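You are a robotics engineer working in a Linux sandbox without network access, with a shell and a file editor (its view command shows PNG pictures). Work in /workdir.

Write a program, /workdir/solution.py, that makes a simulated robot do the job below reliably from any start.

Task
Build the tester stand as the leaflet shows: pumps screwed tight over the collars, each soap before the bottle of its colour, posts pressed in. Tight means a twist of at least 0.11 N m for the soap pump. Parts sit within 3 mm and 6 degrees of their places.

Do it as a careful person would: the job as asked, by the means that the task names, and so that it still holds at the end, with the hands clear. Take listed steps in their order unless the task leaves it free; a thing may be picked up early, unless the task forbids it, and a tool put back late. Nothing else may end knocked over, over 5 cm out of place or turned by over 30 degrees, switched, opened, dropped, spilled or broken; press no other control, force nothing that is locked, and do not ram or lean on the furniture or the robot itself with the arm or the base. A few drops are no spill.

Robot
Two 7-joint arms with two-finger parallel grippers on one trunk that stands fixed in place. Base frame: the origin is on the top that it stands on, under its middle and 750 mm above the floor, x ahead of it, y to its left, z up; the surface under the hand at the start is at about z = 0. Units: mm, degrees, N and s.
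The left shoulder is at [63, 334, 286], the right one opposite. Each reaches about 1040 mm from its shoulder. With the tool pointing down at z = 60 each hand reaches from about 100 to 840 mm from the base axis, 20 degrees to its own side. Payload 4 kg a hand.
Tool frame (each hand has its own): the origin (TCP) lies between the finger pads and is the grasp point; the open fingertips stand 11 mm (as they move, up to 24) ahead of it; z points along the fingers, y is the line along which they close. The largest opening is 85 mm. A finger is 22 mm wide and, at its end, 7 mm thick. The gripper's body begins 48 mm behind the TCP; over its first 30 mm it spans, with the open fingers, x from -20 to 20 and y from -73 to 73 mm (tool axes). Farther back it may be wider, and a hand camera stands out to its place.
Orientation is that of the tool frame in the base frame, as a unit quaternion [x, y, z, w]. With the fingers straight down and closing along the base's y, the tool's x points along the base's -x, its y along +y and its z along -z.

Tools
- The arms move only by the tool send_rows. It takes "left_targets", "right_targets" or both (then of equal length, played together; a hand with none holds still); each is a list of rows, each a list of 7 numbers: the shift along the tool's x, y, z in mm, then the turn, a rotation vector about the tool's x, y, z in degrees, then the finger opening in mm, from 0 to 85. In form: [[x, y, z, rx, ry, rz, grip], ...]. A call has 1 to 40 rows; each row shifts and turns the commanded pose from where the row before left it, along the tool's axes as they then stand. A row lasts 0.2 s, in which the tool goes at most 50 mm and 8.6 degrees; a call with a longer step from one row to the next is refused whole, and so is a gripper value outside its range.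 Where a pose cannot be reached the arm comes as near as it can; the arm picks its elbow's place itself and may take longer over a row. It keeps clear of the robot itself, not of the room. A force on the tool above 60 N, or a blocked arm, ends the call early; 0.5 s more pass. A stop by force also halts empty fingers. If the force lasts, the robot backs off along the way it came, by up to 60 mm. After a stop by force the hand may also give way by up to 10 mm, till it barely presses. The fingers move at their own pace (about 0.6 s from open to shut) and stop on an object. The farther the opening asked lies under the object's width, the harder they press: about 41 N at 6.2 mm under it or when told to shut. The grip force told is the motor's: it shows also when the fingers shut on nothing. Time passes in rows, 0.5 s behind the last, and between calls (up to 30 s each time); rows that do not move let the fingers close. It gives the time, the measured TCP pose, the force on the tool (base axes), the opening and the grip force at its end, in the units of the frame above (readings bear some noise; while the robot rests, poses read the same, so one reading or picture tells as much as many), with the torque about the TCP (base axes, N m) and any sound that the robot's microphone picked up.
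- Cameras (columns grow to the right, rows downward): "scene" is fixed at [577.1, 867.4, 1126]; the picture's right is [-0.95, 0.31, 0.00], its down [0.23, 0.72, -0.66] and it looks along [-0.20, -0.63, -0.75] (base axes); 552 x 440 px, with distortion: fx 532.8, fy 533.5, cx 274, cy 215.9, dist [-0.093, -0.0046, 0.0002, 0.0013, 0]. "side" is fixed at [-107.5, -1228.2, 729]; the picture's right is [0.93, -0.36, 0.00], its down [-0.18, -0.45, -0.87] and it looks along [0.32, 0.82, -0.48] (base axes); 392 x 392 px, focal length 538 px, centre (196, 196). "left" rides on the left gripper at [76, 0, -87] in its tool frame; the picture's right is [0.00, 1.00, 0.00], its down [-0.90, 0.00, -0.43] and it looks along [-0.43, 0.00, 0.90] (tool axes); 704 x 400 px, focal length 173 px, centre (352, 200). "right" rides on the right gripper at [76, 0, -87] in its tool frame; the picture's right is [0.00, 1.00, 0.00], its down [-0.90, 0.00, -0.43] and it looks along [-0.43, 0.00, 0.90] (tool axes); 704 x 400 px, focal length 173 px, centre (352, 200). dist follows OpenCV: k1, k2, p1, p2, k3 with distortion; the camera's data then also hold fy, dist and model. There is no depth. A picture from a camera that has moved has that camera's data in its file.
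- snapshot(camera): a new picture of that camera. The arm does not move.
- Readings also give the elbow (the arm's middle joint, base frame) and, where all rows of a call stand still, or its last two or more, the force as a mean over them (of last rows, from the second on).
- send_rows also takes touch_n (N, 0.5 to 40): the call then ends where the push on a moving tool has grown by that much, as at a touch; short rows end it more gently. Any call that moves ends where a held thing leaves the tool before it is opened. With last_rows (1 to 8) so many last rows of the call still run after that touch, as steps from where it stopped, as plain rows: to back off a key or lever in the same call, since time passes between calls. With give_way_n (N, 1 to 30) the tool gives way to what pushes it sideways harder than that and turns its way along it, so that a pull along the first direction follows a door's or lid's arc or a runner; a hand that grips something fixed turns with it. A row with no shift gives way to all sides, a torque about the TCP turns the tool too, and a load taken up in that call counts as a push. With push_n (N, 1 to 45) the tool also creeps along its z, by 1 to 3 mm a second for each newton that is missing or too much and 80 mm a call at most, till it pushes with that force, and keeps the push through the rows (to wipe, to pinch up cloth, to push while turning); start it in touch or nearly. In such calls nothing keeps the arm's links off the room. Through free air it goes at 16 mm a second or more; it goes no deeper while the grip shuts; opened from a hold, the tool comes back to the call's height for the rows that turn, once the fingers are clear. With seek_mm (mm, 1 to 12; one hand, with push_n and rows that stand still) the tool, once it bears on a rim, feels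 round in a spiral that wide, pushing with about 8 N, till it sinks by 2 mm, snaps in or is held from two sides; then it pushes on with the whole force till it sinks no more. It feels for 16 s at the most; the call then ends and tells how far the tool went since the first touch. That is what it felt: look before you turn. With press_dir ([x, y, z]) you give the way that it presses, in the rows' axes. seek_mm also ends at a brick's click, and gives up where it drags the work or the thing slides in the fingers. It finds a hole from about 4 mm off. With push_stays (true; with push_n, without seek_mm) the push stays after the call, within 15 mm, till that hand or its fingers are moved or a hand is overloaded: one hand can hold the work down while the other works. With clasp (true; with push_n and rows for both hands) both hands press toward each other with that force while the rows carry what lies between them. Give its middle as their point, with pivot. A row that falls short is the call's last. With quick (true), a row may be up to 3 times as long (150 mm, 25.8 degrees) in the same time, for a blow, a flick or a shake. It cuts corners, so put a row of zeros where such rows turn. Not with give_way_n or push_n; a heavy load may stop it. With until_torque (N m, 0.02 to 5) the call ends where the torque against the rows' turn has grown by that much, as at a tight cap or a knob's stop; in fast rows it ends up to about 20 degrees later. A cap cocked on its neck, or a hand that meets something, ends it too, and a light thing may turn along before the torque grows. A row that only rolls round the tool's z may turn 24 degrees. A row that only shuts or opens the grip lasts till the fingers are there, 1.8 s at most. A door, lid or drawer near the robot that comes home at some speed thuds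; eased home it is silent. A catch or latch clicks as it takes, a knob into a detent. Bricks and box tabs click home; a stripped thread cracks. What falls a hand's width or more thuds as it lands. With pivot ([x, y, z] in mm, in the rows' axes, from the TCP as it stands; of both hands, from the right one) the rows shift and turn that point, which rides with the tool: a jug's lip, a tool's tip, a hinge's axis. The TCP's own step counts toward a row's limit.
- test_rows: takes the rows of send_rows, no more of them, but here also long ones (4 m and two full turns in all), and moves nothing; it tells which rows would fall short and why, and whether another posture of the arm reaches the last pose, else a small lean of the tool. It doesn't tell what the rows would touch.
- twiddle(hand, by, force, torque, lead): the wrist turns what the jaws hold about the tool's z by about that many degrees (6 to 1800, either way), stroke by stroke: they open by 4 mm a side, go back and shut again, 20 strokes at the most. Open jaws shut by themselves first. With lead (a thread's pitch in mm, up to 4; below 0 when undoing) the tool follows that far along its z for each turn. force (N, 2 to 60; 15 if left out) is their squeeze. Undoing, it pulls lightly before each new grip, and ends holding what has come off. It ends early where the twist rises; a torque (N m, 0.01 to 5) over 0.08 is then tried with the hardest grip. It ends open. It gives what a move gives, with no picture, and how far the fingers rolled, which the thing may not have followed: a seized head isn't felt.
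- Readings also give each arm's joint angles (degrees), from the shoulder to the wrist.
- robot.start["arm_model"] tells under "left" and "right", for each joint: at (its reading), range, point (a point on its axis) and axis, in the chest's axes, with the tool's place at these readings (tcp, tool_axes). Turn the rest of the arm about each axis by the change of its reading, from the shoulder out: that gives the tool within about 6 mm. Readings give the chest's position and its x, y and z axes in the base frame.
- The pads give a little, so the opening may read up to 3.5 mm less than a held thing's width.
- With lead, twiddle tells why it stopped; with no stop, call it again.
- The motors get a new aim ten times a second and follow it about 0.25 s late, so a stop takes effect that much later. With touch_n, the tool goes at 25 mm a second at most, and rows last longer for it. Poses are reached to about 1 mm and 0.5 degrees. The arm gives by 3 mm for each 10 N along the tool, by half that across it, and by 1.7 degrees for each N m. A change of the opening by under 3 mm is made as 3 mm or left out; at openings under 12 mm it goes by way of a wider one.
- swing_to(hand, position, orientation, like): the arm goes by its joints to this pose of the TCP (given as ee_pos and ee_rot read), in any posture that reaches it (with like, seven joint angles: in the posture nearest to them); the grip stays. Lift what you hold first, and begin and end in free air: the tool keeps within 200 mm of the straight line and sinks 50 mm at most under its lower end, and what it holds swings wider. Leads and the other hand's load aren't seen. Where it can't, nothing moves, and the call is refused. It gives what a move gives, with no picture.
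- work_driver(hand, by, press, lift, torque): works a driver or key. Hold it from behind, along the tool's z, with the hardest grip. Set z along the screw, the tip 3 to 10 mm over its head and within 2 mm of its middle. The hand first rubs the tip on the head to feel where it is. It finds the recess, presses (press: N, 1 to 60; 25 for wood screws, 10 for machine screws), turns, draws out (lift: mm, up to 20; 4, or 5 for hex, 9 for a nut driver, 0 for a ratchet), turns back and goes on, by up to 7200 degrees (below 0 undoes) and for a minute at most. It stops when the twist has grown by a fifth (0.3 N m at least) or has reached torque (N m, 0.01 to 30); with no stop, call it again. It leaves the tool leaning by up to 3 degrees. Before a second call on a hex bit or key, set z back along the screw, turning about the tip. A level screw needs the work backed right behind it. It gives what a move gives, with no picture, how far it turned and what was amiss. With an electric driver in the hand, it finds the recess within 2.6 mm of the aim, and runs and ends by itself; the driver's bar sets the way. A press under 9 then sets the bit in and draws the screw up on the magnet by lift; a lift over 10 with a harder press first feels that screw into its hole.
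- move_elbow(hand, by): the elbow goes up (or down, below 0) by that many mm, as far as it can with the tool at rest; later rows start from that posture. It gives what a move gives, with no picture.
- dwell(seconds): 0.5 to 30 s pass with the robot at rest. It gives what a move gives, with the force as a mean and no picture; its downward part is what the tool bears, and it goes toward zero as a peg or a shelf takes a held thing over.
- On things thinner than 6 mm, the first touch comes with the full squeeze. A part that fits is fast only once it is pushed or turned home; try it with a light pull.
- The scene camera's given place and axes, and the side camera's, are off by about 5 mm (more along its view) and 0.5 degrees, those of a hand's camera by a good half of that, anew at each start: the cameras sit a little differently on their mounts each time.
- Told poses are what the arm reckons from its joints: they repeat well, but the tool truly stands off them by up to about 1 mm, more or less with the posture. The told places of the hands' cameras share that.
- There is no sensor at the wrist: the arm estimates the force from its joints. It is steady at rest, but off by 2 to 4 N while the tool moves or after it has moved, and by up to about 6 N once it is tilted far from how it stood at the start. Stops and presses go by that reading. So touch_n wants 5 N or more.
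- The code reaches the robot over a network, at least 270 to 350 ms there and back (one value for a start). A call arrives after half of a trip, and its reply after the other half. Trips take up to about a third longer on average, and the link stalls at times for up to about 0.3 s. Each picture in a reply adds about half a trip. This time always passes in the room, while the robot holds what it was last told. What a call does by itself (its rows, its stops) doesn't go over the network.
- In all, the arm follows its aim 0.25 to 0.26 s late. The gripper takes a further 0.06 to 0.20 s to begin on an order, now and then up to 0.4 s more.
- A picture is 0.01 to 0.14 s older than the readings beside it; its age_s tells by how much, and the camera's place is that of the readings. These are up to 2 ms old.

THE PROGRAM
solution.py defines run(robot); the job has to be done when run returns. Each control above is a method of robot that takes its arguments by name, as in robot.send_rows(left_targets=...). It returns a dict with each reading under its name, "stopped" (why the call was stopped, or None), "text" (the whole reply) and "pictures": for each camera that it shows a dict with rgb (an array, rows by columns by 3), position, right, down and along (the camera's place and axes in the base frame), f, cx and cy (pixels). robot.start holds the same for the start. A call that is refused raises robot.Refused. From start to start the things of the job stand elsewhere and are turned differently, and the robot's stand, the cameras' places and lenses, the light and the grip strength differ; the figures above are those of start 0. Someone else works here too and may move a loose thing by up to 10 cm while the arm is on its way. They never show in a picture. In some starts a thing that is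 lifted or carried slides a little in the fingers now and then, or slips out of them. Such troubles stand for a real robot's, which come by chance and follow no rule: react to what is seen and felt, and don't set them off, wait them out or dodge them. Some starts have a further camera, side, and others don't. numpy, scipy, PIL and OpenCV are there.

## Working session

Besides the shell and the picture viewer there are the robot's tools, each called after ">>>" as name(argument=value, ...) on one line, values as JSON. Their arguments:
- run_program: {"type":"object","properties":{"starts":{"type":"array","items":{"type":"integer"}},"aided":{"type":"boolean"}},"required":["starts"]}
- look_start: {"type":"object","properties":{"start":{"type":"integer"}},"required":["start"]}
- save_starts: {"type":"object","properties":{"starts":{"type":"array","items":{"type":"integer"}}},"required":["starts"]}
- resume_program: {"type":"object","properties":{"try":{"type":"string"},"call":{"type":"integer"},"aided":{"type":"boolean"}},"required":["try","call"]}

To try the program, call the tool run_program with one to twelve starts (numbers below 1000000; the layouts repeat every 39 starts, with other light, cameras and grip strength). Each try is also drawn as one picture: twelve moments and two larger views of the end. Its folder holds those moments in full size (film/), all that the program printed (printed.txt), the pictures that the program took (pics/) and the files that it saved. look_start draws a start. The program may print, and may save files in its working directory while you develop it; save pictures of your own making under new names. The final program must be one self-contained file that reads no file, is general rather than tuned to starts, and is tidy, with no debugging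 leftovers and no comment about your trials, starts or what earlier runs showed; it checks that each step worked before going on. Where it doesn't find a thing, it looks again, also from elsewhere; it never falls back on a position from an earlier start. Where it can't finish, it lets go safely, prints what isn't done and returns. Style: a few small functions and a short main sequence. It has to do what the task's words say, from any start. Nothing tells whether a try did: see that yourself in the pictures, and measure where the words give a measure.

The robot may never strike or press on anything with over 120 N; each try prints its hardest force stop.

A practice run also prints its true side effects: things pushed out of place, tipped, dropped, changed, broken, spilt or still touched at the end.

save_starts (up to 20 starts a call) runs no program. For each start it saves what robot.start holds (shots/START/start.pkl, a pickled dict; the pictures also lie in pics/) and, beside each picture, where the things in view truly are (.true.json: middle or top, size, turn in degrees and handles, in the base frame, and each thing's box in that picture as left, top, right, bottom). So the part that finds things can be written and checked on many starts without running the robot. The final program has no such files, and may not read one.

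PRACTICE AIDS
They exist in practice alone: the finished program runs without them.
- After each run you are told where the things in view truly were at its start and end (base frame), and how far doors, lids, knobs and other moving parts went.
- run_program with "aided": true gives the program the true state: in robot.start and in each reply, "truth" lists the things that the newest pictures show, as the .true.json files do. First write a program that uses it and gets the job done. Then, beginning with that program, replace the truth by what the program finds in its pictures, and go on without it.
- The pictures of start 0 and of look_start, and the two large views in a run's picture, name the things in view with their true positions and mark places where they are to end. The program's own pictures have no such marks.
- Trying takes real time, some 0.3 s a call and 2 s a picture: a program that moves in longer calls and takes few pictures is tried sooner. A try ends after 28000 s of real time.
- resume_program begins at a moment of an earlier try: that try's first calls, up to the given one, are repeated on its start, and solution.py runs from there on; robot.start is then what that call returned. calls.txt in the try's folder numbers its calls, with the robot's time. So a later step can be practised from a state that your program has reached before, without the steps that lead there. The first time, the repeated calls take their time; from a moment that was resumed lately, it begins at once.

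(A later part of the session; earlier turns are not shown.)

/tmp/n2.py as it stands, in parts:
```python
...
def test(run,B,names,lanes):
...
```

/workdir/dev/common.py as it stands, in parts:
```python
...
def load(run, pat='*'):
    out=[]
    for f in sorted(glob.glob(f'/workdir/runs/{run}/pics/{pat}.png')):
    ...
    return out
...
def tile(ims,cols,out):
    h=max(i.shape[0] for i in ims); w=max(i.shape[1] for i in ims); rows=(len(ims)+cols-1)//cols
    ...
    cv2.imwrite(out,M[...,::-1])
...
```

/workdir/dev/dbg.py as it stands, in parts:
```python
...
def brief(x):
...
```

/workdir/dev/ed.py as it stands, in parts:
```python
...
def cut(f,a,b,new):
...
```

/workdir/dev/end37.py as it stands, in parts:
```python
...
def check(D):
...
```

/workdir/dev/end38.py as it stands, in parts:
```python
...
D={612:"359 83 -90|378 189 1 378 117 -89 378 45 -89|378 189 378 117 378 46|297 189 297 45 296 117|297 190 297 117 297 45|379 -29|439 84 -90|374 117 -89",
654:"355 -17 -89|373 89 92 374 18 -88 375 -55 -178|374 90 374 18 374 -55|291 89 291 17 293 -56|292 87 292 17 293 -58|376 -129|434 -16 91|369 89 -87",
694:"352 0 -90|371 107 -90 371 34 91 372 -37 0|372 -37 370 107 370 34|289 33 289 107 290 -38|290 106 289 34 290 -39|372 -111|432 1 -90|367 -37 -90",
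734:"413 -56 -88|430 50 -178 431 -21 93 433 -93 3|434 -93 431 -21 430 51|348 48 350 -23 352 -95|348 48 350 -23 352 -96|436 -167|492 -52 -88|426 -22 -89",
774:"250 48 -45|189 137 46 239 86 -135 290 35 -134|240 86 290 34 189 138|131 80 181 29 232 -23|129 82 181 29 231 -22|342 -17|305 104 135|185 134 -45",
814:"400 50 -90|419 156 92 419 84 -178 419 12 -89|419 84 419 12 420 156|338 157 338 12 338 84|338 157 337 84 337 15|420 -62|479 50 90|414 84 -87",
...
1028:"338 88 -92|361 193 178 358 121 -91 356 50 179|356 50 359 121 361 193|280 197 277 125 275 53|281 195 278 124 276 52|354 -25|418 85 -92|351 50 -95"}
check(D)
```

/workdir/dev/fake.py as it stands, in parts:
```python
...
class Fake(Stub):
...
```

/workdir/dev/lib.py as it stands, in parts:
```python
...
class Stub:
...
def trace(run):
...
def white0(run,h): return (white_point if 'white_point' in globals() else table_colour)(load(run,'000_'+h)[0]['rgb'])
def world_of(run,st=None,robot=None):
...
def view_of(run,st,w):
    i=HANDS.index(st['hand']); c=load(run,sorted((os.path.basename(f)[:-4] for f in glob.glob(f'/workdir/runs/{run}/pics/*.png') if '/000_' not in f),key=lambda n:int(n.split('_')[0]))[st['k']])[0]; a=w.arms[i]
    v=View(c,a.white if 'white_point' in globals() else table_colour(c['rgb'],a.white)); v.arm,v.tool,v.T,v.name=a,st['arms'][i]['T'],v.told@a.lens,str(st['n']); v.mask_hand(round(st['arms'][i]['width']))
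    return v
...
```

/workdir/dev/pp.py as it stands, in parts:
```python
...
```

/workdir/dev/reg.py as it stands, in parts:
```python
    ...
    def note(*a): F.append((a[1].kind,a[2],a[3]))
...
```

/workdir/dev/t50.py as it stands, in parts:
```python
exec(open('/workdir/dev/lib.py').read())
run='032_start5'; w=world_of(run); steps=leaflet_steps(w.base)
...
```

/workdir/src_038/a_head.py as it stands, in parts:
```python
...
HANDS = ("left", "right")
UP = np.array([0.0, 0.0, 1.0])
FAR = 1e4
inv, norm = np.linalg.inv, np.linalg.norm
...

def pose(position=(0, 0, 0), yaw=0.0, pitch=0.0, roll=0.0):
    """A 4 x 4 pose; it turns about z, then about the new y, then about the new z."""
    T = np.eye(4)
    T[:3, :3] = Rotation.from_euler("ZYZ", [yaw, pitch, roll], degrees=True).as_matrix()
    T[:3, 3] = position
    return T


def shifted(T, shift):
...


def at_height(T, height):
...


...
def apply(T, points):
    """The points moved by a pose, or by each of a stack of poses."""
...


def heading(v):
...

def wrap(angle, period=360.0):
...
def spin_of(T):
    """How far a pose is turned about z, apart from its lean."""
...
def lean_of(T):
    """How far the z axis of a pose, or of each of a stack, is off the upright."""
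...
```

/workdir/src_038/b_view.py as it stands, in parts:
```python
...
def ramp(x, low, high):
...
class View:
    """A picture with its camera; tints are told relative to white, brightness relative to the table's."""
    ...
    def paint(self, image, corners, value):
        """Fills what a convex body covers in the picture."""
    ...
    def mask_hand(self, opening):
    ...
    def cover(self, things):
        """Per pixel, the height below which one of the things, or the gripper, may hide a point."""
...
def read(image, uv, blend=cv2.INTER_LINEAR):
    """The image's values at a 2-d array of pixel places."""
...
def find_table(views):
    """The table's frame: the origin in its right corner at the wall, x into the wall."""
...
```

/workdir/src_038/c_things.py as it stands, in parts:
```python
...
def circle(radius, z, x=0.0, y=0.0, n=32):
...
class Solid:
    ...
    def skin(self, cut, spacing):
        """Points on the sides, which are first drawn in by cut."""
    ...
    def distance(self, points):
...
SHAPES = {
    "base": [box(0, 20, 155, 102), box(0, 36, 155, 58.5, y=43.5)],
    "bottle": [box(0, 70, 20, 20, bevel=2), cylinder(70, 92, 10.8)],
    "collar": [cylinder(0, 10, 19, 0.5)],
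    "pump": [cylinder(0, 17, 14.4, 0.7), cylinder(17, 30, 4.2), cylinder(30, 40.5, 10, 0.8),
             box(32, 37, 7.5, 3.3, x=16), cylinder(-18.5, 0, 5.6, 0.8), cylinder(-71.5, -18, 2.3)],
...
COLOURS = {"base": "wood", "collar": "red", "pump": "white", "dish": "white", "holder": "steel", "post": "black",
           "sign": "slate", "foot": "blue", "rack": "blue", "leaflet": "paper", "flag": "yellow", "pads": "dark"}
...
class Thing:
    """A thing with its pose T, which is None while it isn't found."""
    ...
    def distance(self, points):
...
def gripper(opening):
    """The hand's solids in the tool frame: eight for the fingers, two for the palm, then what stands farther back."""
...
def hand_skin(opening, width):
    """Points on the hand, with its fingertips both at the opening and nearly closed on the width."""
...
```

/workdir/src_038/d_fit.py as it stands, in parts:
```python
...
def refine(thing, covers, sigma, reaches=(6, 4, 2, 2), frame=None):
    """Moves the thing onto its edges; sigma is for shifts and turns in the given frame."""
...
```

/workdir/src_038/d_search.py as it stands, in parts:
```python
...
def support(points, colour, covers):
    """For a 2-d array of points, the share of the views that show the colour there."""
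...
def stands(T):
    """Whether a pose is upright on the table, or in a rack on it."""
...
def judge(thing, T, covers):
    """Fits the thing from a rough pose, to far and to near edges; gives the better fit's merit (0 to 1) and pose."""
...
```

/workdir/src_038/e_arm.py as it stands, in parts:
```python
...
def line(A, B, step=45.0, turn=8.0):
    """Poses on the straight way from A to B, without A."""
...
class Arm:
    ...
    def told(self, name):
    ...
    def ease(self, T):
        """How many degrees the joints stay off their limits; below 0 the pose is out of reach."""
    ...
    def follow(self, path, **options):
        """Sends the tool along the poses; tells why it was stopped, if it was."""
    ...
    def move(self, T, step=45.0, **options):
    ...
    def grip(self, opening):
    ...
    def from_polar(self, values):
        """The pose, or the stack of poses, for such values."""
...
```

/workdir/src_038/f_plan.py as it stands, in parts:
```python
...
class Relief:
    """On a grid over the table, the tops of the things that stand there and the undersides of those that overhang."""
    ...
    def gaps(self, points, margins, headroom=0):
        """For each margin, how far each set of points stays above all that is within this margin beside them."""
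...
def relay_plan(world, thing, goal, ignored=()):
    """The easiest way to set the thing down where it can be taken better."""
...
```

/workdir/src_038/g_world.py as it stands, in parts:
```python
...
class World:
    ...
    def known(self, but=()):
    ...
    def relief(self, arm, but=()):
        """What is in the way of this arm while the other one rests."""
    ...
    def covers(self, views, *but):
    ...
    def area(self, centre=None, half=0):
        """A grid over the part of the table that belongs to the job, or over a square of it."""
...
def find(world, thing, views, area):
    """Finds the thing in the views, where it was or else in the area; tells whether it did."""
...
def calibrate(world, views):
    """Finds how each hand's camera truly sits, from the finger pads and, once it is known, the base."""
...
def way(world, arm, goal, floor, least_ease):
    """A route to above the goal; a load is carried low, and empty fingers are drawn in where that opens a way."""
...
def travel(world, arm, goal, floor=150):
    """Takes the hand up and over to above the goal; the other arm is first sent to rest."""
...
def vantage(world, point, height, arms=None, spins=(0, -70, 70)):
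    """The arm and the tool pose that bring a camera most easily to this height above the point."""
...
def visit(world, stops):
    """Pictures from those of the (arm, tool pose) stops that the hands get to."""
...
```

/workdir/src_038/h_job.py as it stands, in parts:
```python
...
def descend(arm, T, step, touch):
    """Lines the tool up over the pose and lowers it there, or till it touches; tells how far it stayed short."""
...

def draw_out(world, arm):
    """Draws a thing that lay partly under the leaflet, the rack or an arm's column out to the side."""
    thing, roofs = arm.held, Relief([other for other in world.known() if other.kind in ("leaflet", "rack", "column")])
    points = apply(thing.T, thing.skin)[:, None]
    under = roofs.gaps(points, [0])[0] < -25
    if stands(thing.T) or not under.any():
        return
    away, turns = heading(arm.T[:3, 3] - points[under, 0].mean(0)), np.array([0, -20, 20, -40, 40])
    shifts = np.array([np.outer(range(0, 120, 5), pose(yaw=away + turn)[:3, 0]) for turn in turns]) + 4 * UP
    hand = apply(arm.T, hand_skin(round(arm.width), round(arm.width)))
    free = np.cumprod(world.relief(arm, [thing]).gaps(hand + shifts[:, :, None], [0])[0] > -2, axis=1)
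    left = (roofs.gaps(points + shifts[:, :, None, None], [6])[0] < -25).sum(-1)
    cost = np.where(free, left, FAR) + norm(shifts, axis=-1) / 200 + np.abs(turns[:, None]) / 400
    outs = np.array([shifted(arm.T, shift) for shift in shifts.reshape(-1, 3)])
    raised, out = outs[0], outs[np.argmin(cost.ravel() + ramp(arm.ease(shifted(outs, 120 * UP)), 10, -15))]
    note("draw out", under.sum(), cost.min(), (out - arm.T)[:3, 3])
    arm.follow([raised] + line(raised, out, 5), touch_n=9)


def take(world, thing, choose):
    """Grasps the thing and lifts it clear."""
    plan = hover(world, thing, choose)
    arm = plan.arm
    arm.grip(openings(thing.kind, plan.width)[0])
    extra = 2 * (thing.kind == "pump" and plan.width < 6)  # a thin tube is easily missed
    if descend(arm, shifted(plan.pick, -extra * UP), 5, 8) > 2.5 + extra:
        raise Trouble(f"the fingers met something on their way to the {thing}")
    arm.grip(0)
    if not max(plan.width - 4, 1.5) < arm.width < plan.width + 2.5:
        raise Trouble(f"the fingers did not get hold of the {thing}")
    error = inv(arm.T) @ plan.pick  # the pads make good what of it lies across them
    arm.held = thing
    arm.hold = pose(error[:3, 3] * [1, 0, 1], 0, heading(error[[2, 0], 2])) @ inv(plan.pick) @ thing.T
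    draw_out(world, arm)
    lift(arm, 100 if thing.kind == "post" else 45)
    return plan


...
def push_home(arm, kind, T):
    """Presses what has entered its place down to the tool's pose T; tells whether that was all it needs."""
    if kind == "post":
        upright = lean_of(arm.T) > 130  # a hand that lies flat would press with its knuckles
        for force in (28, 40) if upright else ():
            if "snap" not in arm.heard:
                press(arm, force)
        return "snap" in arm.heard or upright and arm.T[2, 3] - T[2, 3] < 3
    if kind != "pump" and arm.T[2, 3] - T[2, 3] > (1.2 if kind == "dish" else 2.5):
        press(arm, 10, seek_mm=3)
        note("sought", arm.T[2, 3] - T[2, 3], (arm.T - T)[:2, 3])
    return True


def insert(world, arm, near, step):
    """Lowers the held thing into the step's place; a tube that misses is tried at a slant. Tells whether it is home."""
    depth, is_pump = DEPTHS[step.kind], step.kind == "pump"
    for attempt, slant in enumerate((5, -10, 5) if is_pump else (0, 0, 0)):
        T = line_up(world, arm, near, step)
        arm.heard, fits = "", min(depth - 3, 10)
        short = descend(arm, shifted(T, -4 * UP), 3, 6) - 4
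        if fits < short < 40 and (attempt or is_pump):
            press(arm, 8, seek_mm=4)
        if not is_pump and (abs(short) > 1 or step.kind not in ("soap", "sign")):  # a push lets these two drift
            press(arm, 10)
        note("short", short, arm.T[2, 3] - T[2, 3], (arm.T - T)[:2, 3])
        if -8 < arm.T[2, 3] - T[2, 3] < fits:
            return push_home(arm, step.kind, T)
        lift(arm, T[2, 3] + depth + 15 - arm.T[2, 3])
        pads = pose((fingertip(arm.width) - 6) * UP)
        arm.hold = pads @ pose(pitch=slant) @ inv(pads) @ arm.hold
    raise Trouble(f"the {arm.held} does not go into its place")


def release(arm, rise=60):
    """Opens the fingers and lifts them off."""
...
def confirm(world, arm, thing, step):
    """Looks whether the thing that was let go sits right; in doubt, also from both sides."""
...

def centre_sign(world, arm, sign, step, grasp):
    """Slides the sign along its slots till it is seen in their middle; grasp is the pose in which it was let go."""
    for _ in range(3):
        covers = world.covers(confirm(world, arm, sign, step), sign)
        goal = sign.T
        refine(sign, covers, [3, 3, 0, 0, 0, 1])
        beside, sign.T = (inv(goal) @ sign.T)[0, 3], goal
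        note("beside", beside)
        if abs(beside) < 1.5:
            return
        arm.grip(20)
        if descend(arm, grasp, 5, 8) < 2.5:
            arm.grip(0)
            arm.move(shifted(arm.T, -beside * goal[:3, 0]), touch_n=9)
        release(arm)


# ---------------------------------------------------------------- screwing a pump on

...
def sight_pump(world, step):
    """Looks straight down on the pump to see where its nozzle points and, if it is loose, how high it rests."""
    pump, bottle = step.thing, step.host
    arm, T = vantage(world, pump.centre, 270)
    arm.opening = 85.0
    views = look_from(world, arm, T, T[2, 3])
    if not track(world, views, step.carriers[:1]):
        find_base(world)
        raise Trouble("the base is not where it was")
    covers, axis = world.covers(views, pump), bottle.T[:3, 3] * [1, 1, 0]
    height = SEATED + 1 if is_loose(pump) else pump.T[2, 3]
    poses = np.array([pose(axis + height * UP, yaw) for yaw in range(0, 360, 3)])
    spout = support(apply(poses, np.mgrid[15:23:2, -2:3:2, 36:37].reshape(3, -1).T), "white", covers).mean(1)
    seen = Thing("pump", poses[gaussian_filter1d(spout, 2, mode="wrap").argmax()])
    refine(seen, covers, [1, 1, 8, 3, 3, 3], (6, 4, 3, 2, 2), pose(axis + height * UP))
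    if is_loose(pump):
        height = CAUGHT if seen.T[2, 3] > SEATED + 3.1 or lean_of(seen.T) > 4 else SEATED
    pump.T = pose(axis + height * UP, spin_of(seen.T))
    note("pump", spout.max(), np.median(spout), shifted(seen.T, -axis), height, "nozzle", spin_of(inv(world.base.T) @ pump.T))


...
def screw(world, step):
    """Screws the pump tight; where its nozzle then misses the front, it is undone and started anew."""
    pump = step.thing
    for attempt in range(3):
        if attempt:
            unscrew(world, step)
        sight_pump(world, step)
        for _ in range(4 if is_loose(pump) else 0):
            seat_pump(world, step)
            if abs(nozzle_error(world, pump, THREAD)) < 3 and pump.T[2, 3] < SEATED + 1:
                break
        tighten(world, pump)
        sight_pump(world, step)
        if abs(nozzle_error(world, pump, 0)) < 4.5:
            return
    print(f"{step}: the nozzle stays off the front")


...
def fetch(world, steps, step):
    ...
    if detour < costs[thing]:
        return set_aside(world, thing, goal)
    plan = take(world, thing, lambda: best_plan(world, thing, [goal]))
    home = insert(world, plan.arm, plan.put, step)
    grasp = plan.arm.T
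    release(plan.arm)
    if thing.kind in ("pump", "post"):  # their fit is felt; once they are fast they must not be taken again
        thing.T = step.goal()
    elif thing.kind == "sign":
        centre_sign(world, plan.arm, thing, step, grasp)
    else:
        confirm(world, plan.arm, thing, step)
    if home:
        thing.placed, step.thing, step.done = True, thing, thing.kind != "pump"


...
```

View /workdir/view/a.png

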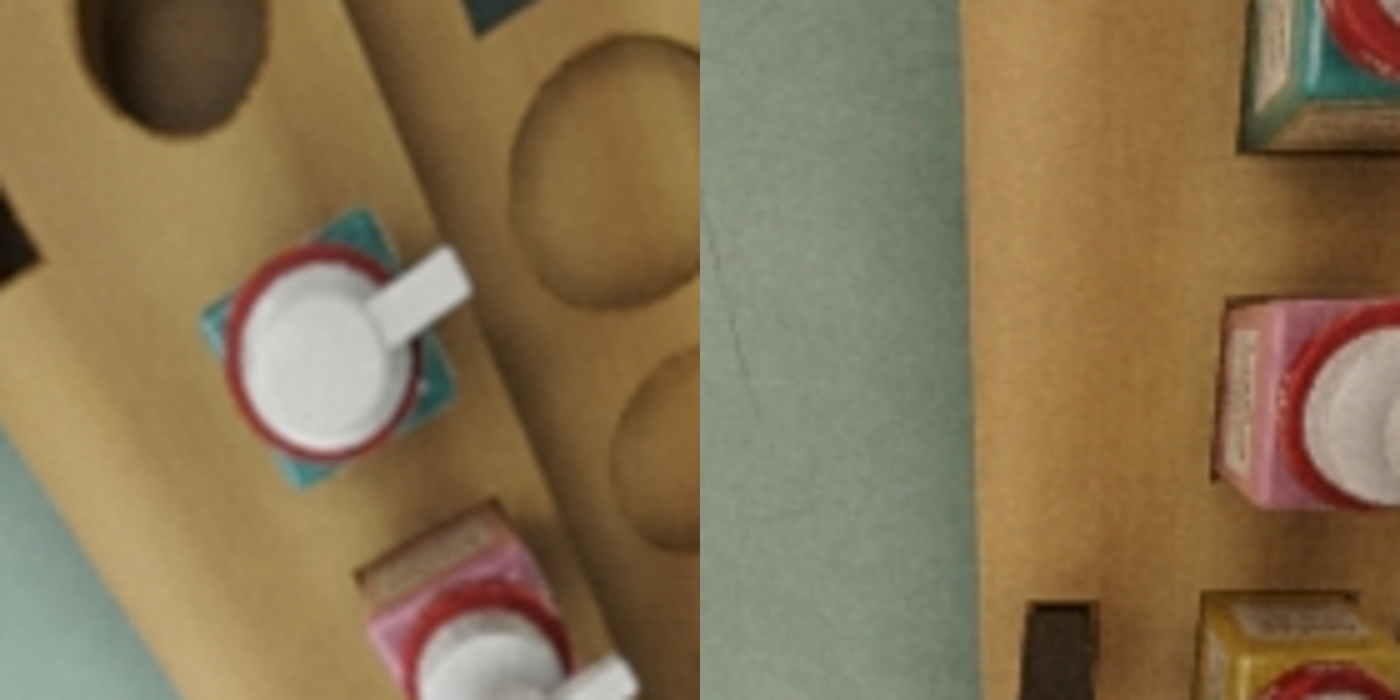

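```bash
cd /workdir; cat dev/ed.py; cat > /tmp/e6.py <<'EOF'
p='/workdir/src/h_job.py'; s=open(p).read()
def sub(a,b):
    global s
    assert s.count(a)==1,(s.count(a),a); s=s.replace(a,b)
sub('''    points = apply(thing.T, thing.skin)[:, None]
    under = roofs.gaps(points, [0])[0] < -25
''','''    sweep = [circle(23.5, 35, n=16)] * (thing.kind == "pump")  # its nozzle may point anywhere
    points = apply(thing.T, np.vstack([thing.skin, *sweep]))[:, None]
    points[..., 2] = points[..., 2].clip(0)
    under = roofs.gaps(points, [4.5])[0] < -25
''')
sub('np.array([0, -20, 20, -40, 40])','np.arange(-60, 61, 20)')
sub('''    if kind != "pump" and arm.T[2, 3]''','''    if kind not in ("pump", "soap") and arm.T[2, 3]''')
sub('''        if not is_pump and (abs(short) > 1 or step.kind not in ("soap", "sign")):  # a push lets these two drift
''','''        if not is_pump and abs(short) >= {"soap": 3, "sign": 1}.get(step.kind, 0):  # a push lets these two drift
''')
a=s.index('def centre_sign'); b=s.index('# ---------------------------------------------------------------- screwing')
s=s[:a]+'''def sign_offset(world, sign, views):
    """How far the sign is seen off the middle of its slots."""
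    seen = Thing("sign", sign.T)
    refine(seen, world.covers(views, sign), [3, 3, 0, 0, 0, 1])
    return (inv(sign.T) @ seen.T)[0, 3] * sign.T[:3, 0]


def soap_offset(world, arm, soap, dish):
    """How far the soap is off the middle of its dish, as far as a picture from straight above tells."""
    views = visit(world, [vantage(world, soap.centre, 210, [arm], range(-140, 141, 70))])
    views, seen = [view for view in views if norm((view.T[:3, 3] - soap.centre)[:2]) < 40], Thing("dish", dish.T)
    if refine(seen, world.covers(views, dish), [3, 3, 0, 0, 0, 0], (4, 2, 2)) < 0.75:
        return np.zeros(3)
    spots = np.vstack([circle(radius, 19, n=4 * radius) for radius in range(1, 25)])
    shares = support(apply(seen.T, spots)[None], soap.colour, world.covers(views, soap, dish))[0]
    note("soap seen", shares.mean(), (seen.T - dish.T)[:2, 3])
    return seen.T[:3, :2] @ (shares @ spots[:, :2]) / shares.sum() if shares.mean() > 0.4 else np.zeros(3)


def centre_up(world, arm, thing, step, grasp):
    """Slides the sign or a soap till it is seen in the middle of its place; it was let go at the tool's pose grasp."""
    is_sign = thing.kind == "sign"
    for attempts_left in (3, 2, 1, 0):
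        views = confirm(world, arm, thing, step)
        beside = sign_offset(world, thing, views) if is_sign else soap_offset(world, arm, thing, step.host)
        note("beside", beside)
        if norm(beside) < 1.5 or not attempts_left:
            return
        travel(world, arm, grasp, grasp[2, 3] + 60)
        arm.grip(20 if is_sign else 46)
        if descend(arm, grasp, 5, 8) < 2.5:
            arm.grip(0)
            arm.move(shifted(arm.T, -beside), touch_n=9)
            grasp = arm.T
        release(arm)


'''+s[b:]
sub('''    elif thing.kind == "sign":
        centre_sign(world''','''    elif thing.kind in ("sign", "soap"):
        centre_up(world''')
open(p,'w').write(s)
EOF
python3 /tmp/e6.py; cat > /tmp/n3.py <<'E'
exec(open('/tmp/n2.py').read().split("if __name__")[0])
test('038_start988',pose([346,163,0],91),['368','379','389','400','411','434'],[-34])
test('038_start988',pose([346,163,0],91),['321'],[-106])
E
python3 /tmp/n3.py; python3 - <<'E'
from PIL import Image
W=Image.new('RGB',(1500,500))
for i,n in enumerate(['400_left','411_left','434_left']): W.paste(Image.open(f'/workdir/runs/038_start988/pics/{n}.png').convert('RGB').crop((302,70,402,170)).resize((500,500),Image.BICUBIC),(500*i,0))
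W.save('/workdir/view/a.png')
E
python3 dev/pp.py 037s409 0 2000 | tr ' ' '\n' | grep -E ',18[123]\]' | tr '\n' ' '
```

```text
def sub(f,a,b):
    f='/workdir/src/'+f; s=open(f).read(); assert s.count(a)==1,(f,a,s.count(a)); open(f,'w').write(s.replace(a,b))
def cut(f,a,b,new):
    f='/workdir/src/'+f; s=open(f).read(); assert s.count(a)==1,(f,a,s.count(a)); i=s.index(a); j=s.index(b,i) if b else len(s); open(f,'w').write(s[:i]+new+s[j:])
368 0.97 yaw 91.3 -34: 157.7 -> 155.4 (m 0.62 off 8 lean 3.7)
379 0.97 yaw 91.3 -34: 1.7 -> 3.0 (m 0.99 off 5 lean 0.7)
389 0.98 yaw 91.3 -34: 1.7 -> 1.9 (m 0.98 off 6 lean 3.3)
400 0.97 yaw 91.3 -34: 4.7 -> 4.1 (m 0.96 off 7 lean 2.8)
411 0.98 yaw 91.3 -34: 7.7 -> 10.0 (m 0.99 off 6 lean 0.7)
434 0.95 yaw 91.3 -34: 4.7 -> 2.9 (m 0.98 off 6 lean 3.3)
321 0.98 yaw 91.2 -106: 1.8 -> 1.1 (m 0.97 off 7 lean 3.1)
201r[377,42,182]y49t0 214r[373,45,182]y50t0 239r[373,47,183]y51t0 261r[373,-25,182]y44t0 273r[369,-23,183]y45t0 284r[369,-23,181]y45t0 308r[369,-21,182]y45t0 350l[375,11,183]y-46t0 361l[370,15,182]y-45t0 386l[370,16,182]y-46t0 
```

View /workdir/view/a.png

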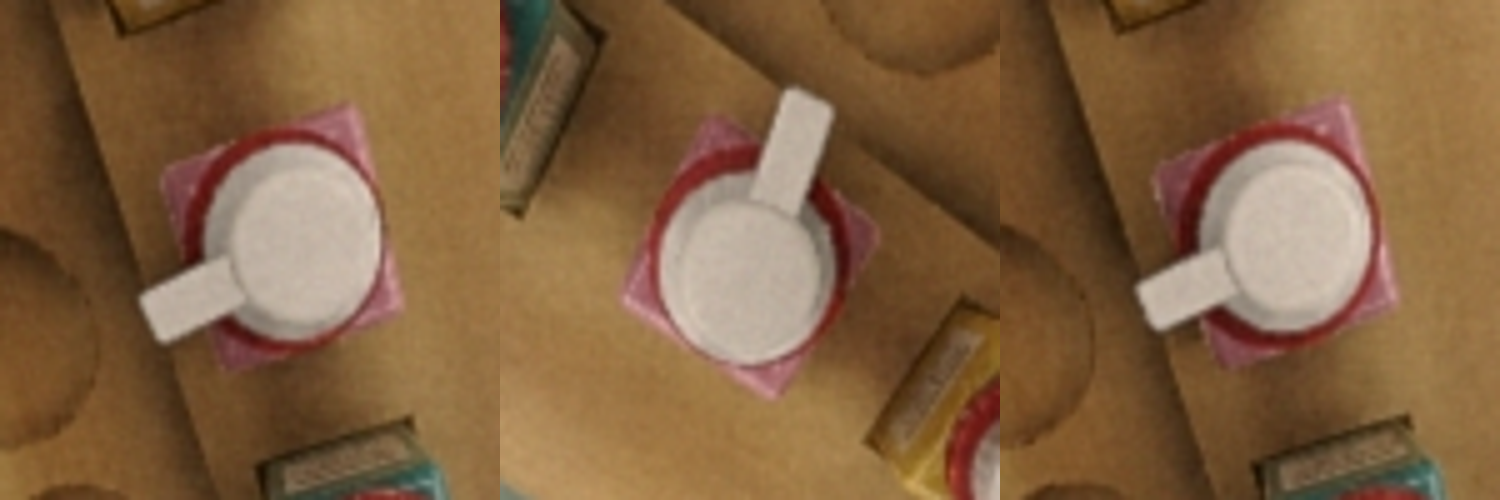

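```bash
cd /workdir; cat > /tmp/n4.py <<'E'
exec(open('/workdir/dev/lib.py').read())
import end37; D1=end37.D; src=open('/workdir/dev/end38.py').read(); exec(src[src.index('D={'):src.index('check(D)')]); 
SHAPES['nozzle']=SHAPES['pump'][3:4]; COLOURS['nozzle']='white'
E=[]
for run,t in [(f'037_start{k}',v) for k,v in D1.items()]+[(f'038_start{k}',v) for k,v in D.items()]:
    q=[np.array(x.split(),float) for x in t.split('|')]; pu=q[-1]; bo=q[1].reshape(3,3); ax=bo[np.argmin(norm(bo[:,:2]-pu[:2],axis=1)),:2]
    js=sorted((int(os.path.basename(f).split('_')[0]),f) for f in glob.glob(f'/workdir/runs/{run}/pics/*.json') if '/000_' not in f)
    c=[f for n,f in js for d in [json.load(open(f))] if norm(np.array(d['position'][:2])-ax)<14 and 266<d['position'][2]<273]
    if not c: print(run,'none'); continue
    c=load(run,os.path.basename(c[-1])[:-5])[0]; v=View(c,white0(run,c['cam'])); covers={v:v.cover([])}
    p=Thing('pump',pose([*ax,92],pu[2]-90)); refine(p,covers,[3,3,0,0,0,3],(6,4,3,2)); axis=p.T[:3,3]*[1,1,0]; a0=spin_of(p.T)
    refine(p,covers,[1,1,8,3,3,3],(6,4,3,2,2),pose(axis+92*UP)); a1=spin_of(p.T); row=[a0,a1]; ms=[]
    for hide in (0,1):
        nz=Thing('nozzle',p.T); cv=v.cover([])
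        if hide:
            im=np.zeros(cv.shape,'u1'); [v.paint(im,apply(p.T,s.corners),1) for s in p.solids[:3]]; cv=np.where(cv2.dilate(im,np.ones((3,3))),np.int16(FAR),cv)
        ms.append(refine(nz,{v:cv},[2,2,0,0,0,6],(3,2,2),pose(apply(p.T,np.array([18,0,35.]))))); row.append(spin_of(nz.T))
    e=wrap(np.array(row)+90-pu[2]); E.append(e); print(run,e,np.array(ms)*10,'z %.1f lean %.1f'%(p.T[2,3],lean_of(p.T)))
E=np.array(E); print(E.mean(0),E.std(0),np.abs(E).max(0))
E
python3 /tmp/n4.py
```

```text
037_start117 [-0.9 -0.9 -1.3  0.4] [7.3 9.5] z 92.5 lean 0.4
037_start157 [0.4 0.4 1.6 0.9] [ 6.9 10. ] z 91.8 lean 0.6
037_start197 [-0.3  2.2  0.7  0.7] [7.3 9.8] z 97.7 lean 2.6
037_start239 [-0.5 -0.5 -0.5 -1. ] [ 7.2 10. ] z 92.0 lean 0.3
037_start282 [0.4 0.5 0.3 0.6] [ 7.4 10. ] z 92.3 lean 0.1
037_start323 [-0.3 -0.1  0.1  0.5] [ 7.1 10. ] z 93.8 lean 0.3
037_start363 [ 0.1  0.1  0.7 -0.3] [ 7.3 10. ] z 92.0 lean 0.1
037_start409 [0.  0.4 0.1 0.2] [ 6.8 10. ] z 98.1 lean 1.8
037_start450 [-0.6 -0.4 -0.4 -0.6] [ 7.3 10. ] z 99.7 lean 0.2
037_start492 [ 0.5 -0.6 -1.2 -0.9] [ 7.5 10. ] z 97.3 lean 0.6
037_start532 [-0.6  1.   0.7  0.7] [ 7. 10.] z 95.5 lean 2.4
037_start572 [-0.7 -0.4 -0.5 -0.7] [6.3 8.9] z 96.0 lean 0.3
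038_start612 [ 0.1 -0.  -0.5 -0. ] [7.3 9.8] z 89.6 lean 0.1
038_start654 [0.8 0.1 0.1 0.2] [ 7.2 10. ] z 98.6 lean 0.1
038_start694 [-0.5 -0.7 -0.6 -1.2] [ 6.9 10. ] z 89.8 lean 0.5
038_start734 [-0.1  0.1  0.3  0.3] [ 6.6 10. ] z 92.2 lean 0.3
038_start774 [-1.1 -1.2 -0.8 -0.7] [ 7.1 10. ] z 95.2 lean 0.3
038_start814 [-0.9 -0.8 -0.4 -0.5] [ 7.2 10. ] z 94.3 lean 0.1
038_start854 [ 0.  -0.   0.1  0.4] [7.  9.6] z 90.3 lean 0.5
038_start894 [-0.5 -0.7 -1.3 -1.3] [ 7.4 10. ] z 96.1 lean 0.2
038_start935 [-0.5 -0.5 -0.4 -0.4] [ 7.2 10. ] z 92.7 lean 0.2
038_start943 [ 0.   0.1 -0.9 -0.6] [ 6.8 10. ] z 93.8 lean 0.1
038_start988 [-0.2 -0.2 -1.1  0.4] [ 7.3 10. ] z 93.1 lean 0.2
038_start1028 [0.4 0.8 1.3 0.7] [7.3 9.5] z 93.9 lean 0.3
[-0.2 -0.  -0.2 -0.1] [0.5 0.7 0.8 0.7] [1.1 2.2 1.6 1.3]
```

```bash
cd /workdir; python3 - <<'E'
s=open('/tmp/n4.py').read()
a=s.index("    refine(p,covers,[1,1,8"); b=s.index("    e=wrap(")
s=s[:a]+'''    for k in range(4):
        ax2=axis+1.5*pose(yaw=a0+90*k+20)[:3,0]; poses=np.array([pose(ax2+92*UP,yaw) for yaw in range(0,360,3)])
        spout=support(apply(poses,np.mgrid[15:23:2,-2:3:2,36:37].reshape(3,-1).T),'white',covers).mean(1)
        p=Thing('pump',poses[gaussian_filter1d(spout,2,mode='wrap').argmax()]); refine(p,covers,[1,1,8,3,3,3],(6,4,3,2,2),pose(ax2+92*UP)); row=[spin_of(p.T)]
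        nz=Thing('nozzle',p.T); refine(nz,covers,[2,2,0,0,0,10],(3,2,2)); row.append(spin_of(nz.T))
        u=Thing('pump',pose(ax2+92*UP,spin_of(p.T))); refine(u,covers,[3,3,0,0,0,6],(4,3,2)); row.append(spin_of(u.T))
        refine(u,covers,[3,3,8,1,1,3],(2,2)); row.append(spin_of(u.T))
        E.append(wrap(np.array(row)+90-pu[2]))
E=np.array(E); print(E.mean(0),E.std(0),np.abs(E).max(0))
'''
open('/tmp/n5.py','w').write(s)
E
python3 /tmp/n5.py
```

```text
[-0.2 -0.2 -0.3 -0.3] [1.3 0.9 0.7 0.5] [3.2 2.4 1.7 1.4]
```

```bash
cd /workdir; python3 - <<'E'
import sys; sys.path.insert(0,'/workdir/dev')
from ed import sub
sub('h_job.py','''    pump.T = pose(axis + height * UP, spin_of(seen.T))
''','''    refine(seen, covers, [3, 3, 8, 1, 1, 6], (4, 3, 2, 2))  # the nozzle's way shows best with the axis left free
    pump.T = pose(axis + height * UP, spin_of(seen.T))
''')
sub('h_job.py','''    refine(seen, covers, [3, 3, 8, 1, 1, 6]''','''    seen.T = pose(axis + height * UP, spin_of(seen.T))
    refine(seen, covers, [3, 3, 8, 1, 1, 6]''')
sub('h_job.py','pump, 0)) < 4.5:','pump, 0)) < 4.2:')
s=open('/tmp/n5.py').read().replace("refine(u,covers,[3,3,0,0,0,6],(4,3,2))","refine(u,covers,[3,3,8,1,1,6],(4,3,2,2))"); open('/tmp/n5.py','w').write(s)
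E
python3 /tmp/n5.py &
cat > /tmp/r1.py <<'E'
exec(open('/workdir/dev/lib.py').read())
run='038_start943'; w=World(Stub(943)); Rc=np.array([[0,-.9,-.43,76],[1,0,0,0],[0,-.43,.9,-87],[0,0,0,1.]]); Rc[:3,:3]=Rotation.from_matrix(Rc[:3,:3]).as_matrix()
def V(n,op=85):
    c=load(run,f'{n:03d}_*')[0]; a=w.arms[HANDS.index(c['cam'])]; a.white=white0(run,c['cam']); v=View(c,a.white); v.arm=a; v.tool=v.T@inv(Rc); v.mask_hand(op); return v
ns=sorted(int(os.path.basename(f).split('_')[0]) for f in glob.glob(f'/workdir/runs/{run}/pics/*.png') if '/000_' not in f)
sv=[V(n) for n in ns[:16]]; calibrate(w,sv); w.table=w.wall.T=find_table(sv); find(w,w.base,sv,w.area()); calibrate(w,sv)
for t in w.things[1:6]: find(w,t,sv,w.area())
hv=[V(n) for n in (364,366,368,370)]
for v in hv: v.T=v.told@v.arm.lens
p=next(t for t in w.things if t.kind=='pump'); find(w,p,hv,w.area(np.array([550,370,0]),100))
rack=w.things[3]; print('rack survey',brief(rack.T),'close',brief(judge(rack,rack.T,w.covers(hv,rack))[1])); 
print('pump in rack frame',brief(inv(rack.T)@p.T),'nozzle tip',apply(inv(rack.T)@p.T,np.array([23.5,0,35])))
arm=w.arms[0]; arm.T=hv[-1].tool; w.active=arm
for a in w.arms: a.rest=a.from_polar([a.side*90,400,340,0,0,0])
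pickle.dump((w.table,[t.T for t in w.things],[a.lens for a in w.arms],arm.T,V(377,17).tool),open('/tmp/r1.pkl','wb'))
E
python3 /tmp/r1.py; wait
```

```text
  . find base 0.38 [392.9 -16.5 0.0 yaw -90.2 lean 0.0] moved None 5
  . find leaflet 0.76 [645.5 0.3 0.0 yaw 0.0 lean 0.0] moved None 8
  . find leaflet 0.54 [647.4 899.4 0.0 yaw -0.0 lean 0.0] moved None 8
  . find rack 0.40 [505.0 312.1 0.0 yaw -90.3 lean 0.0] moved None 2
  . find post 0.15 [505.2 255.7 4.0 yaw 79.3 lean 0.0] moved None 8
  . find post 0.13 [505.5 208.3 4.0 yaw -90.6 lean 0.0] moved None 5
  . find pump 0.60 [546.7 368.1 14.3 yaw 83.3 lean 88.8] moved None 3
rack survey [505.0 312.1 0.0 yaw -90.3 lean 0.0] close [505.2 311.9 0.0 yaw -90.1 lean 0.0]
pump in rack frame [-56.3 41.4 14.3 yaw 173.6 lean 88.8] nozzle tip [-89.8  52.   37.6]
[-0.2 -0.2 -0.3 -0.2] [1.3 0.9 0.5 0.5] [3.2 2.4 1.5 1.4]
```

```bash
cd /workdir; cat > /tmp/r2.py <<'E'
exec(open('/workdir/dev/fake.py').read().split("def dry")[0])
note=lambda *a:print('  .',*map(brief,a))
table,Ts,lens,AT,T2=pickle.load(open('/tmp/r1.pkl','rb'))
robot=Fake(943); w=World(robot); robot.world=w; w.table=table
for t,T in zip(w.things,Ts): t.T=T
for a in w.arms: a.rest=a.from_polar([a.side*90,400,340,0,0,0]); robot.T[a.hand]=a.T=a.rest
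arm=w.arms[0]; robot.T['left']=arm.T=AT; w.active=arm; rack=w.things[3]
p=next(t for t in w.things if t.kind=='pump'); goal=w.base.T@pose([38,19,98.5])
plan=relay_plan(w,p,goal); print(plan.cost,brief(plan.pick),plan.width,'hover',brief(AT))
for op in (27,17): 
    P=apply(plan.pick,np.vstack([s.skin(0,3) for s in gripper(op)])); print(op,[(t.kind,round(min(t.distance(P+z*UP).min() for z in range(0,120,4)),1)) for t in w.things[3:6]])
robot.T['left']=arm.T=plan.pick; robot.grip=17; arm.grip(0); arm.held=p; arm.hold=inv(arm.T)@p.T
T0=arm.T.copy(); draw_out(w,arm); print('drawn',(arm.T-T0)[:3,3])
for name,T in (('old',T0),('new',arm.T.copy())):
    robot.T['left']=arm.T=shifted(T,45*UP); p.T=arm.T@arm.hold
    path=way(w,arm,at_height(T2,40),93,-4); print(name,[x[:3,3].round().tolist() for x in path[:12]])
    P=np.vstack([np.vstack([s.skin(0,4) for s in gripper(17)]),apply(arm.hold,p.skin)]); full=[T for A,B in zip([arm.T,*path],path) for T in line(A,B,5,2)]
    print([(t.kind,round(min(t.distance(apply(x,P)).min() for x in full[:80]),1)) for t in w.things[3:6]], 'axis to rack',min(rack.distance(apply(x@arm.hold,np.array([0,0,35.]))) for x in full[:80]))
E
python3 /tmp/r2.py
```

```text
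inf None None hover [553.9 374.0 120.4 yaw -7.1 lean 11.8]
Traceback (most recent call last):
  File "/tmp/r2.py", line 11, in <module>
    P=apply(plan.pick,np.vstack([s.skin(0,3) for s in gripper(op)])); print(op,[(t.kind,round(min(t.distance(P+z*UP).min() for z in range(0,120,4)),1)) for t in w.things[3:6]])
  File "/workdir/src/a_head.py", line 56, in apply
    return points @ np.swapaxes(T[..., :3, :3], -1, -2) + (T[:3, 3] if T.ndim == 2 else T[:, None, :3, 3])
                                ~^^^^^^^^^^^^^
TypeError: 'NoneType' object is not subscriptable
```

```bash
cd /workdir; python3 - <<'E'
s=open('/tmp/r2.py').read()
s=s.replace("plan=relay_plan","""tip=lambda T:apply(inv(rack.T)@T,np.array([23.5,0,35]))
p.T=min((p.T@pose(yaw=a) for a in range(0,360,5)),key=lambda T:norm(tip(T)[1:]-[float(sys.argv[1]),6])); print('tip',tip(p.T))
plan=relay_plan""")
open('/tmp/r2.py','w').write(s)
E
python3 /tmp/r2.py 15 & python3 /tmp/r2.py 65; wait
```

```text
tip [-93.7  23.1   7.8]
7.863056085008465 [554.1 374.6 45.5 yaw -6.5 lean 12.1] 17 hover [553.9 374.0 120.4 yaw -7.1 lean 11.8]
27 [('rack', np.float64(8.9)), ('post', np.float64(43.1)), ('post', np.float64(80.0))]
17 [('rack', np.float64(9.3)), ('post', np.float64(43.1)), ('post', np.float64(80.0))]
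  . draw out 7 0.05 [ 6.4 -7.7  4. ]
drawn [ 6.4 -7.7  4. ]
  . paths pump [(156, 32), (216, 23), (204, 26)]
old [[554.0, 375.0, 107.0], [554.0, 375.0, 123.0], [554.0, 375.0, 140.0], [554.0, 375.0, 156.0], [554.0, 375.0, 156.0], [554.0, 375.0, 156.0], [526.0, 371.0, 156.0], [498.0, 368.0, 156.0], [470.0, 365.0, 156.0], [443.0, 361.0, 156.0], [415.0, 358.0, 136.0], [387.0, 354.0, 116.0]]
[('rack', np.float64(-0.3)), ('post', np.float64(19.0)), ('post', np.float64(63.4))] axis to rack 23.262648495561166
  . paths pump [(156, 32), (221, 22), (204, 26)]
new [[560.0, 367.0, 110.0], [560.0, 367.0, 125.0], [560.0, 367.0, 141.0], [560.0, 367.0, 156.0], [560.0, 367.0, 156.0], [560.0, 367.0, 156.0], [533.0, 364.0, 156.0], [505.0, 361.0, 156.0], [477.0, 359.0, 156.0], [449.0, 356.0, 156.0], [421.0, 353.0, 141.0], [394.0, 350.0, 121.0]]
[('rack', np.float64(6.2)), ('post', np.float64(13.5)), ('post', np.float64(57.9))] axis to rack 29.69709123529674
tip [-88.9  66.1   4.4]
7.863056085008465 [554.1 374.6 45.5 yaw -6.5 lean 12.1] 17 hover [553.9 374.0 120.4 yaw -7.1 lean 11.8]
27 [('rack', np.float64(8.9)), ('post', np.float64(43.1)), ('post', np.float64(80.0))]
17 [('rack', np.float64(9.3)), ('post', np.float64(43.1)), ('post', np.float64(80.0))]
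  . draw out 3 0.05 [ 6.4 -7.7  4. ]
drawn [ 6.4 -7.7  4. ]
  . paths pump [(156, 32), (216, 23), (210, 26)]
old [[554.0, 375.0, 107.0], [554.0, 375.0, 123.0], [554.0, 375.0, 140.0], [554.0, 375.0, 156.0], [554.0, 375.0, 156.0], [554.0, 375.0, 156.0], [526.0, 371.0, 156.0], [498.0, 368.0, 156.0], [470.0, 365.0, 156.0], [443.0, 361.0, 156.0], [415.0, 358.0, 149.0], [387.0, 354.0, 129.0]]
[('rack', np.float64(5.8)), ('post', np.float64(19.0)), ('post', np.float64(63.4))] axis to rack 23.262648495561052
  . paths pump [(156, 32), (221, 22), (210, 26)]
new [[560.0, 367.0, 110.0], [560.0, 367.0, 125.0], [560.0, 367.0, 141.0], [560.0, 367.0, 156.0], [560.0, 367.0, 156.0], [560.0, 367.0, 156.0], [533.0, 364.0, 156.0], [505.0, 361.0, 156.0], [477.0, 358.0, 156.0], [449.0, 356.0, 156.0], [421.0, 353.0, 154.0], [394.0, 350.0, 134.0]]
[('rack', np.float64(12.2)), ('post', np.float64(13.5)), ('post', np.float64(57.9))] axis to rack 29.665850557626072
```

```bash
cd /workdir; python3 - <<'E'
import sys; sys.path.insert(0,'/workdir/dev')
from ed import sub,cut
cut('h_job.py','def draw_out','def take','''def draw_out(world, arm):
    """Draws a thing that lay partly under the leaflet, the rack or an arm's column out to the side."""
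    thing, roofs = arm.held, Relief([other for other in world.known() if other.kind in ("leaflet", "rack", "column")])
    sweep = [circle(23.5, 35, n=16)] * (thing.kind == "pump")  # its nozzle may point anywhere
    points = np.maximum(apply(thing.T, np.vstack([thing.skin, *sweep])), [-FAR, -FAR, 0])[:, None]
    under = roofs.gaps(points, [4.5])[0] < -25
    if stands(thing.T) or sweep and lean_of(thing.T) < 25 or not under.any():
        return
    away, turns = heading(arm.T[:3, 3] - points[under, 0].mean(0)), np.arange(-60, 61, 20)
    shifts = np.array([np.outer(range(0, 120, 5), pose(yaw=away + turn)[:3, 0]) for turn in turns]) + 4 * UP
    hand = apply(arm.T, hand_skin(round(arm.width), round(arm.width)))
    clear = world.relief(arm, [thing]).gaps(hand + shifts[:, :, None], [0])[0] > -2
    left = (roofs.gaps(points + shifts[:, :, None, None], [9])[0] < -25).sum(-1)
    free = np.cumprod(clear & (left <= left[:, :1] + 5), axis=1)
    cost = np.where(free, left, FAR) + norm(shifts, axis=-1) / 200 + np.abs(turns[:, None]) / 1000
    outs = np.array([shifted(arm.T, shift) for shift in shifts.reshape(-1, 3)])
    raised, out = outs[0], outs[np.argmin(cost.ravel() + ramp(arm.ease(shifted(outs, 120 * UP)), 10, -15))]
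    note("draw out", under.sum(), cost.min(), (out - arm.T)[:3, 3])
    arm.follow([raised] + line(raised, out, 5), touch_n=9)


''')
E
cat > /tmp/d1.py <<'E'
exec(open('/workdir/dev/lib.py').read())
white_point=lambda rgb:np.zeros(2); find_table=lambda v:np.eye(4); white0=lambda *a:np.zeros(2)
new=draw_out; s=open('/workdir/src_038/h_job.py').read(); exec(s[s.index('def draw_out'):s.index('def take')]); old=draw_out
note=lambda *a:0
for run in sorted(glob.glob('/workdir/runs/03[256]_start*'))[int(sys.argv[1])::2]:
    run=os.path.basename(run)
    try: tr=trace(run)
    except Exception: continue
    for a,b in zip(tr,tr[1:]):
        i=HANDS.index(b['hand']); h=b['arms'][i]['held']
        if h is None or a['arms'][i]['held'] is not None or a['things'][h][1] is None or stands(a['things'][h][1]): continue
        w=world_of(run,a); arm=w.arms[i]; ths=[t for t in w.things if t.kind in {x[0] for x in a['things']}]; p=ths[h]
        arm.hold=b['arms'][i]['hold']; arm.held=p; arm.T=p.T@inv(arm.hold); arm.width=b['arms'][i]['width']; out=[]
        for f in (old,new):
            got=[]; arm.follow=lambda path,**k:got.append(path[-1]); f(w,arm)
            if not got: out.append(None); continue
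            d=(got[0]-arm.T)[:3,3]; P=apply(p.T,p.skin); near=min(((min(t.distance(P+d*u*[1,1,0]+4*UP).min() for u in np.linspace(0,1,12)),t.distance(P).min(),t.kind) for t in w.known([p])),key=lambda x:x[0])
            out.append('%s near %s %.0f (was %.0f)'%(d[:2].round(),near[2],near[0],near[1]))
        if any(out): print(run,p.kind,'lean %.0f'%lean_of(p.T),'| old',out[0],'| new',out[1],flush=True)
E
python3 /tmp/d1.py 0 > /tmp/a.txt 2>&1 & python3 /tmp/d1.py 1 >/tmp/b.txt 2>&1; wait; cat /tmp/a.txt /tmp/b.txt; python3 /tmp/r2.py 15 | grep -E 'drawn|rack'
```

```text
032_start33 pump lean 113 | old [85.  5.] near rack 4 (was 5) | new [4. 3.] near rack 6 (was 5)
032_start35 pump lean 77 | old [ 8. 18.] near rack 2 (was 0) | new [13.  7.] near rack 4 (was 0)
035_start7 pump lean 88 | old [ 10. -11.] near rack 6 (was 5) | new [ 11. -10.] near rack 6 (was 5)
036_start37 pump lean 90 | old [ 24. -17.] near column -8 (was -8) | new [23.  9.] near column -8 (was -8)
036_start54 pump lean 83 | old None | new [ 2. 10.] near carton -10 (was -10)
036_start68 pump lean 8 | old [-0. 10.] near rack -1 (was -1) | new None
032_start1 pump lean 91 | old [-37. -59.] near rack 12 (was 8) | new [-40. -64.] near rack 12 (was 8)
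032_start34 pump lean 72 | old [20. 15.] near rack 12 (was 8) | new [24.  7.] near rack 12 (was 8)
032_start5 pump lean 75 | old [-20.  35.] near leaflet -22 (was -22) | new [-7. 39.] near leaflet -22 (was -22)
036_start4 pump lean 95 | old [25.  3.] near leaflet 0 (was 0) | new [40.  3.] near leaflet 0 (was 0)
036_start6 pump lean 88 | old None | new [-18.   9.] near rack 5 (was 3)
27 [('rack', np.float64(8.9)), ('post', np.float64(43.1)), ('post', np.float64(80.0))]
17 [('rack', np.float64(9.3)), ('post', np.float64(43.1)), ('post', np.float64(80.0))]
drawn [  9.6 -11.5   4. ]
[('rack', np.float64(-0.3)), ('post', np.float64(19.0)), ('post', np.float64(63.4))] axis to rack 23.262648495561166
[('rack', np.float64(9.4)), ('post', np.float64(26.3)), ('post', np.float64(24.2))] axis to rack 32.91431260516458
```

```bash
cd /workdir; grep -B3 -A6 'draw out' runs/036_start68/log.txt | cut -c1-170; grep -B3 -A3 'draw out' runs/032_start33/log.txt | cut -c1-170; cat > /tmp/d2.py <<'E'
exec(open('/workdir/dev/lib.py').read())
ims=[]
for run,lo,hi in (('036_start68',0,20),('032_start33',105,125)):
    tr=trace(run)
    for a,b in zip(tr,tr[1:]):
        i=HANDS.index(b['hand']); h=b['arms'][i]['held']
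        if h is None or a['arms'][i]['held'] is not None or a['things'][h][0]!='pump' or not lo<lean_of(a['things'][h][1])<hi: continue
        w=world_of(run,a); rack=next(t for t in w.things if t.kind=='rack'); P=inv(rack.T)@a['things'][h][1]
        print(run,a['n'],brief(rack.T),'origin',P[:3,3],'tip',apply(P,np.array([0,0,-71.5])),'head',apply(P,np.array([0,0,35.])),'tool',brief(P@inv(b['arms'][i]['hold'])))
        ims+= [cv2.resize(view_of(run,s,w).rgb[60:330,170:530],None,fx=2,fy=2) for s in (tr[a['k']-2],a)]
tile(ims,2,'/workdir/view/a.png')
E
python3 /tmp/d2.py
```

```text
  207 t603 l send_  [504.5 423.3 163.2 yaw -80.9 lean 3.2] w38.7 F[ 0.1 -0.5 -0.1] q3 12 q7 104 
  208 t606 l send_ {'touch_n': 8} [505.2 422.7 112.3 yaw -80.4 lean 2.8] w38.7 F[0.8 0.2 0.6] q3 11 q7 104 
  209 t607 l send_  [505.3 422.6 112.4 yaw -80.4 lean 2.8] w28.8 F[1.  0.2 0.8] q3 11 q7 104 
#209 t607 c127 draw out 6 0.05  [ 0. 10.  4.]
  210 t609 l send_ {'touch_n': 9} [505.6 432.6 116.5 yaw -80.4 lean 2.9] w28.8 F[ 0.7  0.2 -0.4] q3 11 q7 104 
  211 t612 l send_ {'touch_n': 9} [505.2 432.0 161.0 yaw -80.4 lean 2.8] w28.8 F[ 0.2  0.5 -2.3] q3 12 q7 103 
  212 t617 l send_  [431.1 58.0 233.2 yaw -31.8 lean 5.4] w28.8 F[ 0.4  0.8 -0.1] q3 17 q7 3 
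  213 l look
#213 t617 c128 hold pump 0.60 ERR [ 5.8 -1.2  0.3] tilt 1 [-0.3  0.1  0.5] [-0.5  0. ] 0
#213 t617 c128 track 0.89 [-0.6  0.1] ERR [ 0.8 -0.5  0. ] tilt 0 0.14
  303 t1043 l send_  [549.4 346.2 123.1 yaw 3.2 lean 6.9] w15.2 F[-1.5  0.3 -0.5] q3 -1 q7 -1 
  304 t1046 l send_ {'touch_n': 8} [548.8 344.9 72.8 yaw 3.2 lean 4.4] w15.2 F[-1.3  1.6  0.3] q3 -1 q7 -2 
  305 t1048 l send_  [548.7 345.0 72.6 yaw 3.2 lean 4.4] w4.4 F[-1.2  1.6  0.4] q3 -1 q7 -2 
#305 t1048 c148 draw out 56 0.40  [79.9  4.7  4. ]
  306 t1053 l send_ {'touch_n': 9} [629.0 349.6 77.4 yaw 3.2 lean 4.4] w4.4 F[-1.  -0.3 -0.6] q3 -0 q7 -1 
  307 t1056 l send_ {'touch_n': 9} [629.0 349.4 122.5 yaw 3.2 lean 4.2] w4.4 F[-1.6 -0.8 -1.6] q3 -0 q7 -1 
  308 t1064 l send_  [469.4 -366.6 72.5 yaw 91.3 lean 30.6] w4.4 F[-0.6  0.2 -1.9] q3 15 q7 -122 
036_start68 206 [487.8 278.4 0.0 yaw 89.2 lean 0.0] origin [142.4 -14.9  84.9] tip [132.7 -15.4  14. ] head [147.1 -14.6 119.5] tool [144.5 -15.0 112.8 yaw -170.0 lean 2.7]
032_start33 302 [499.5 347.9 0.0 yaw 91.8 lean 0.0] origin [-5.9 11.7 28.2] tip [ -4.3 -54.2  56. ] head [-6.7 43.9 14.6] tool [-4.5 -49.5 72.5 yaw -88.4 lean 7.2]
```

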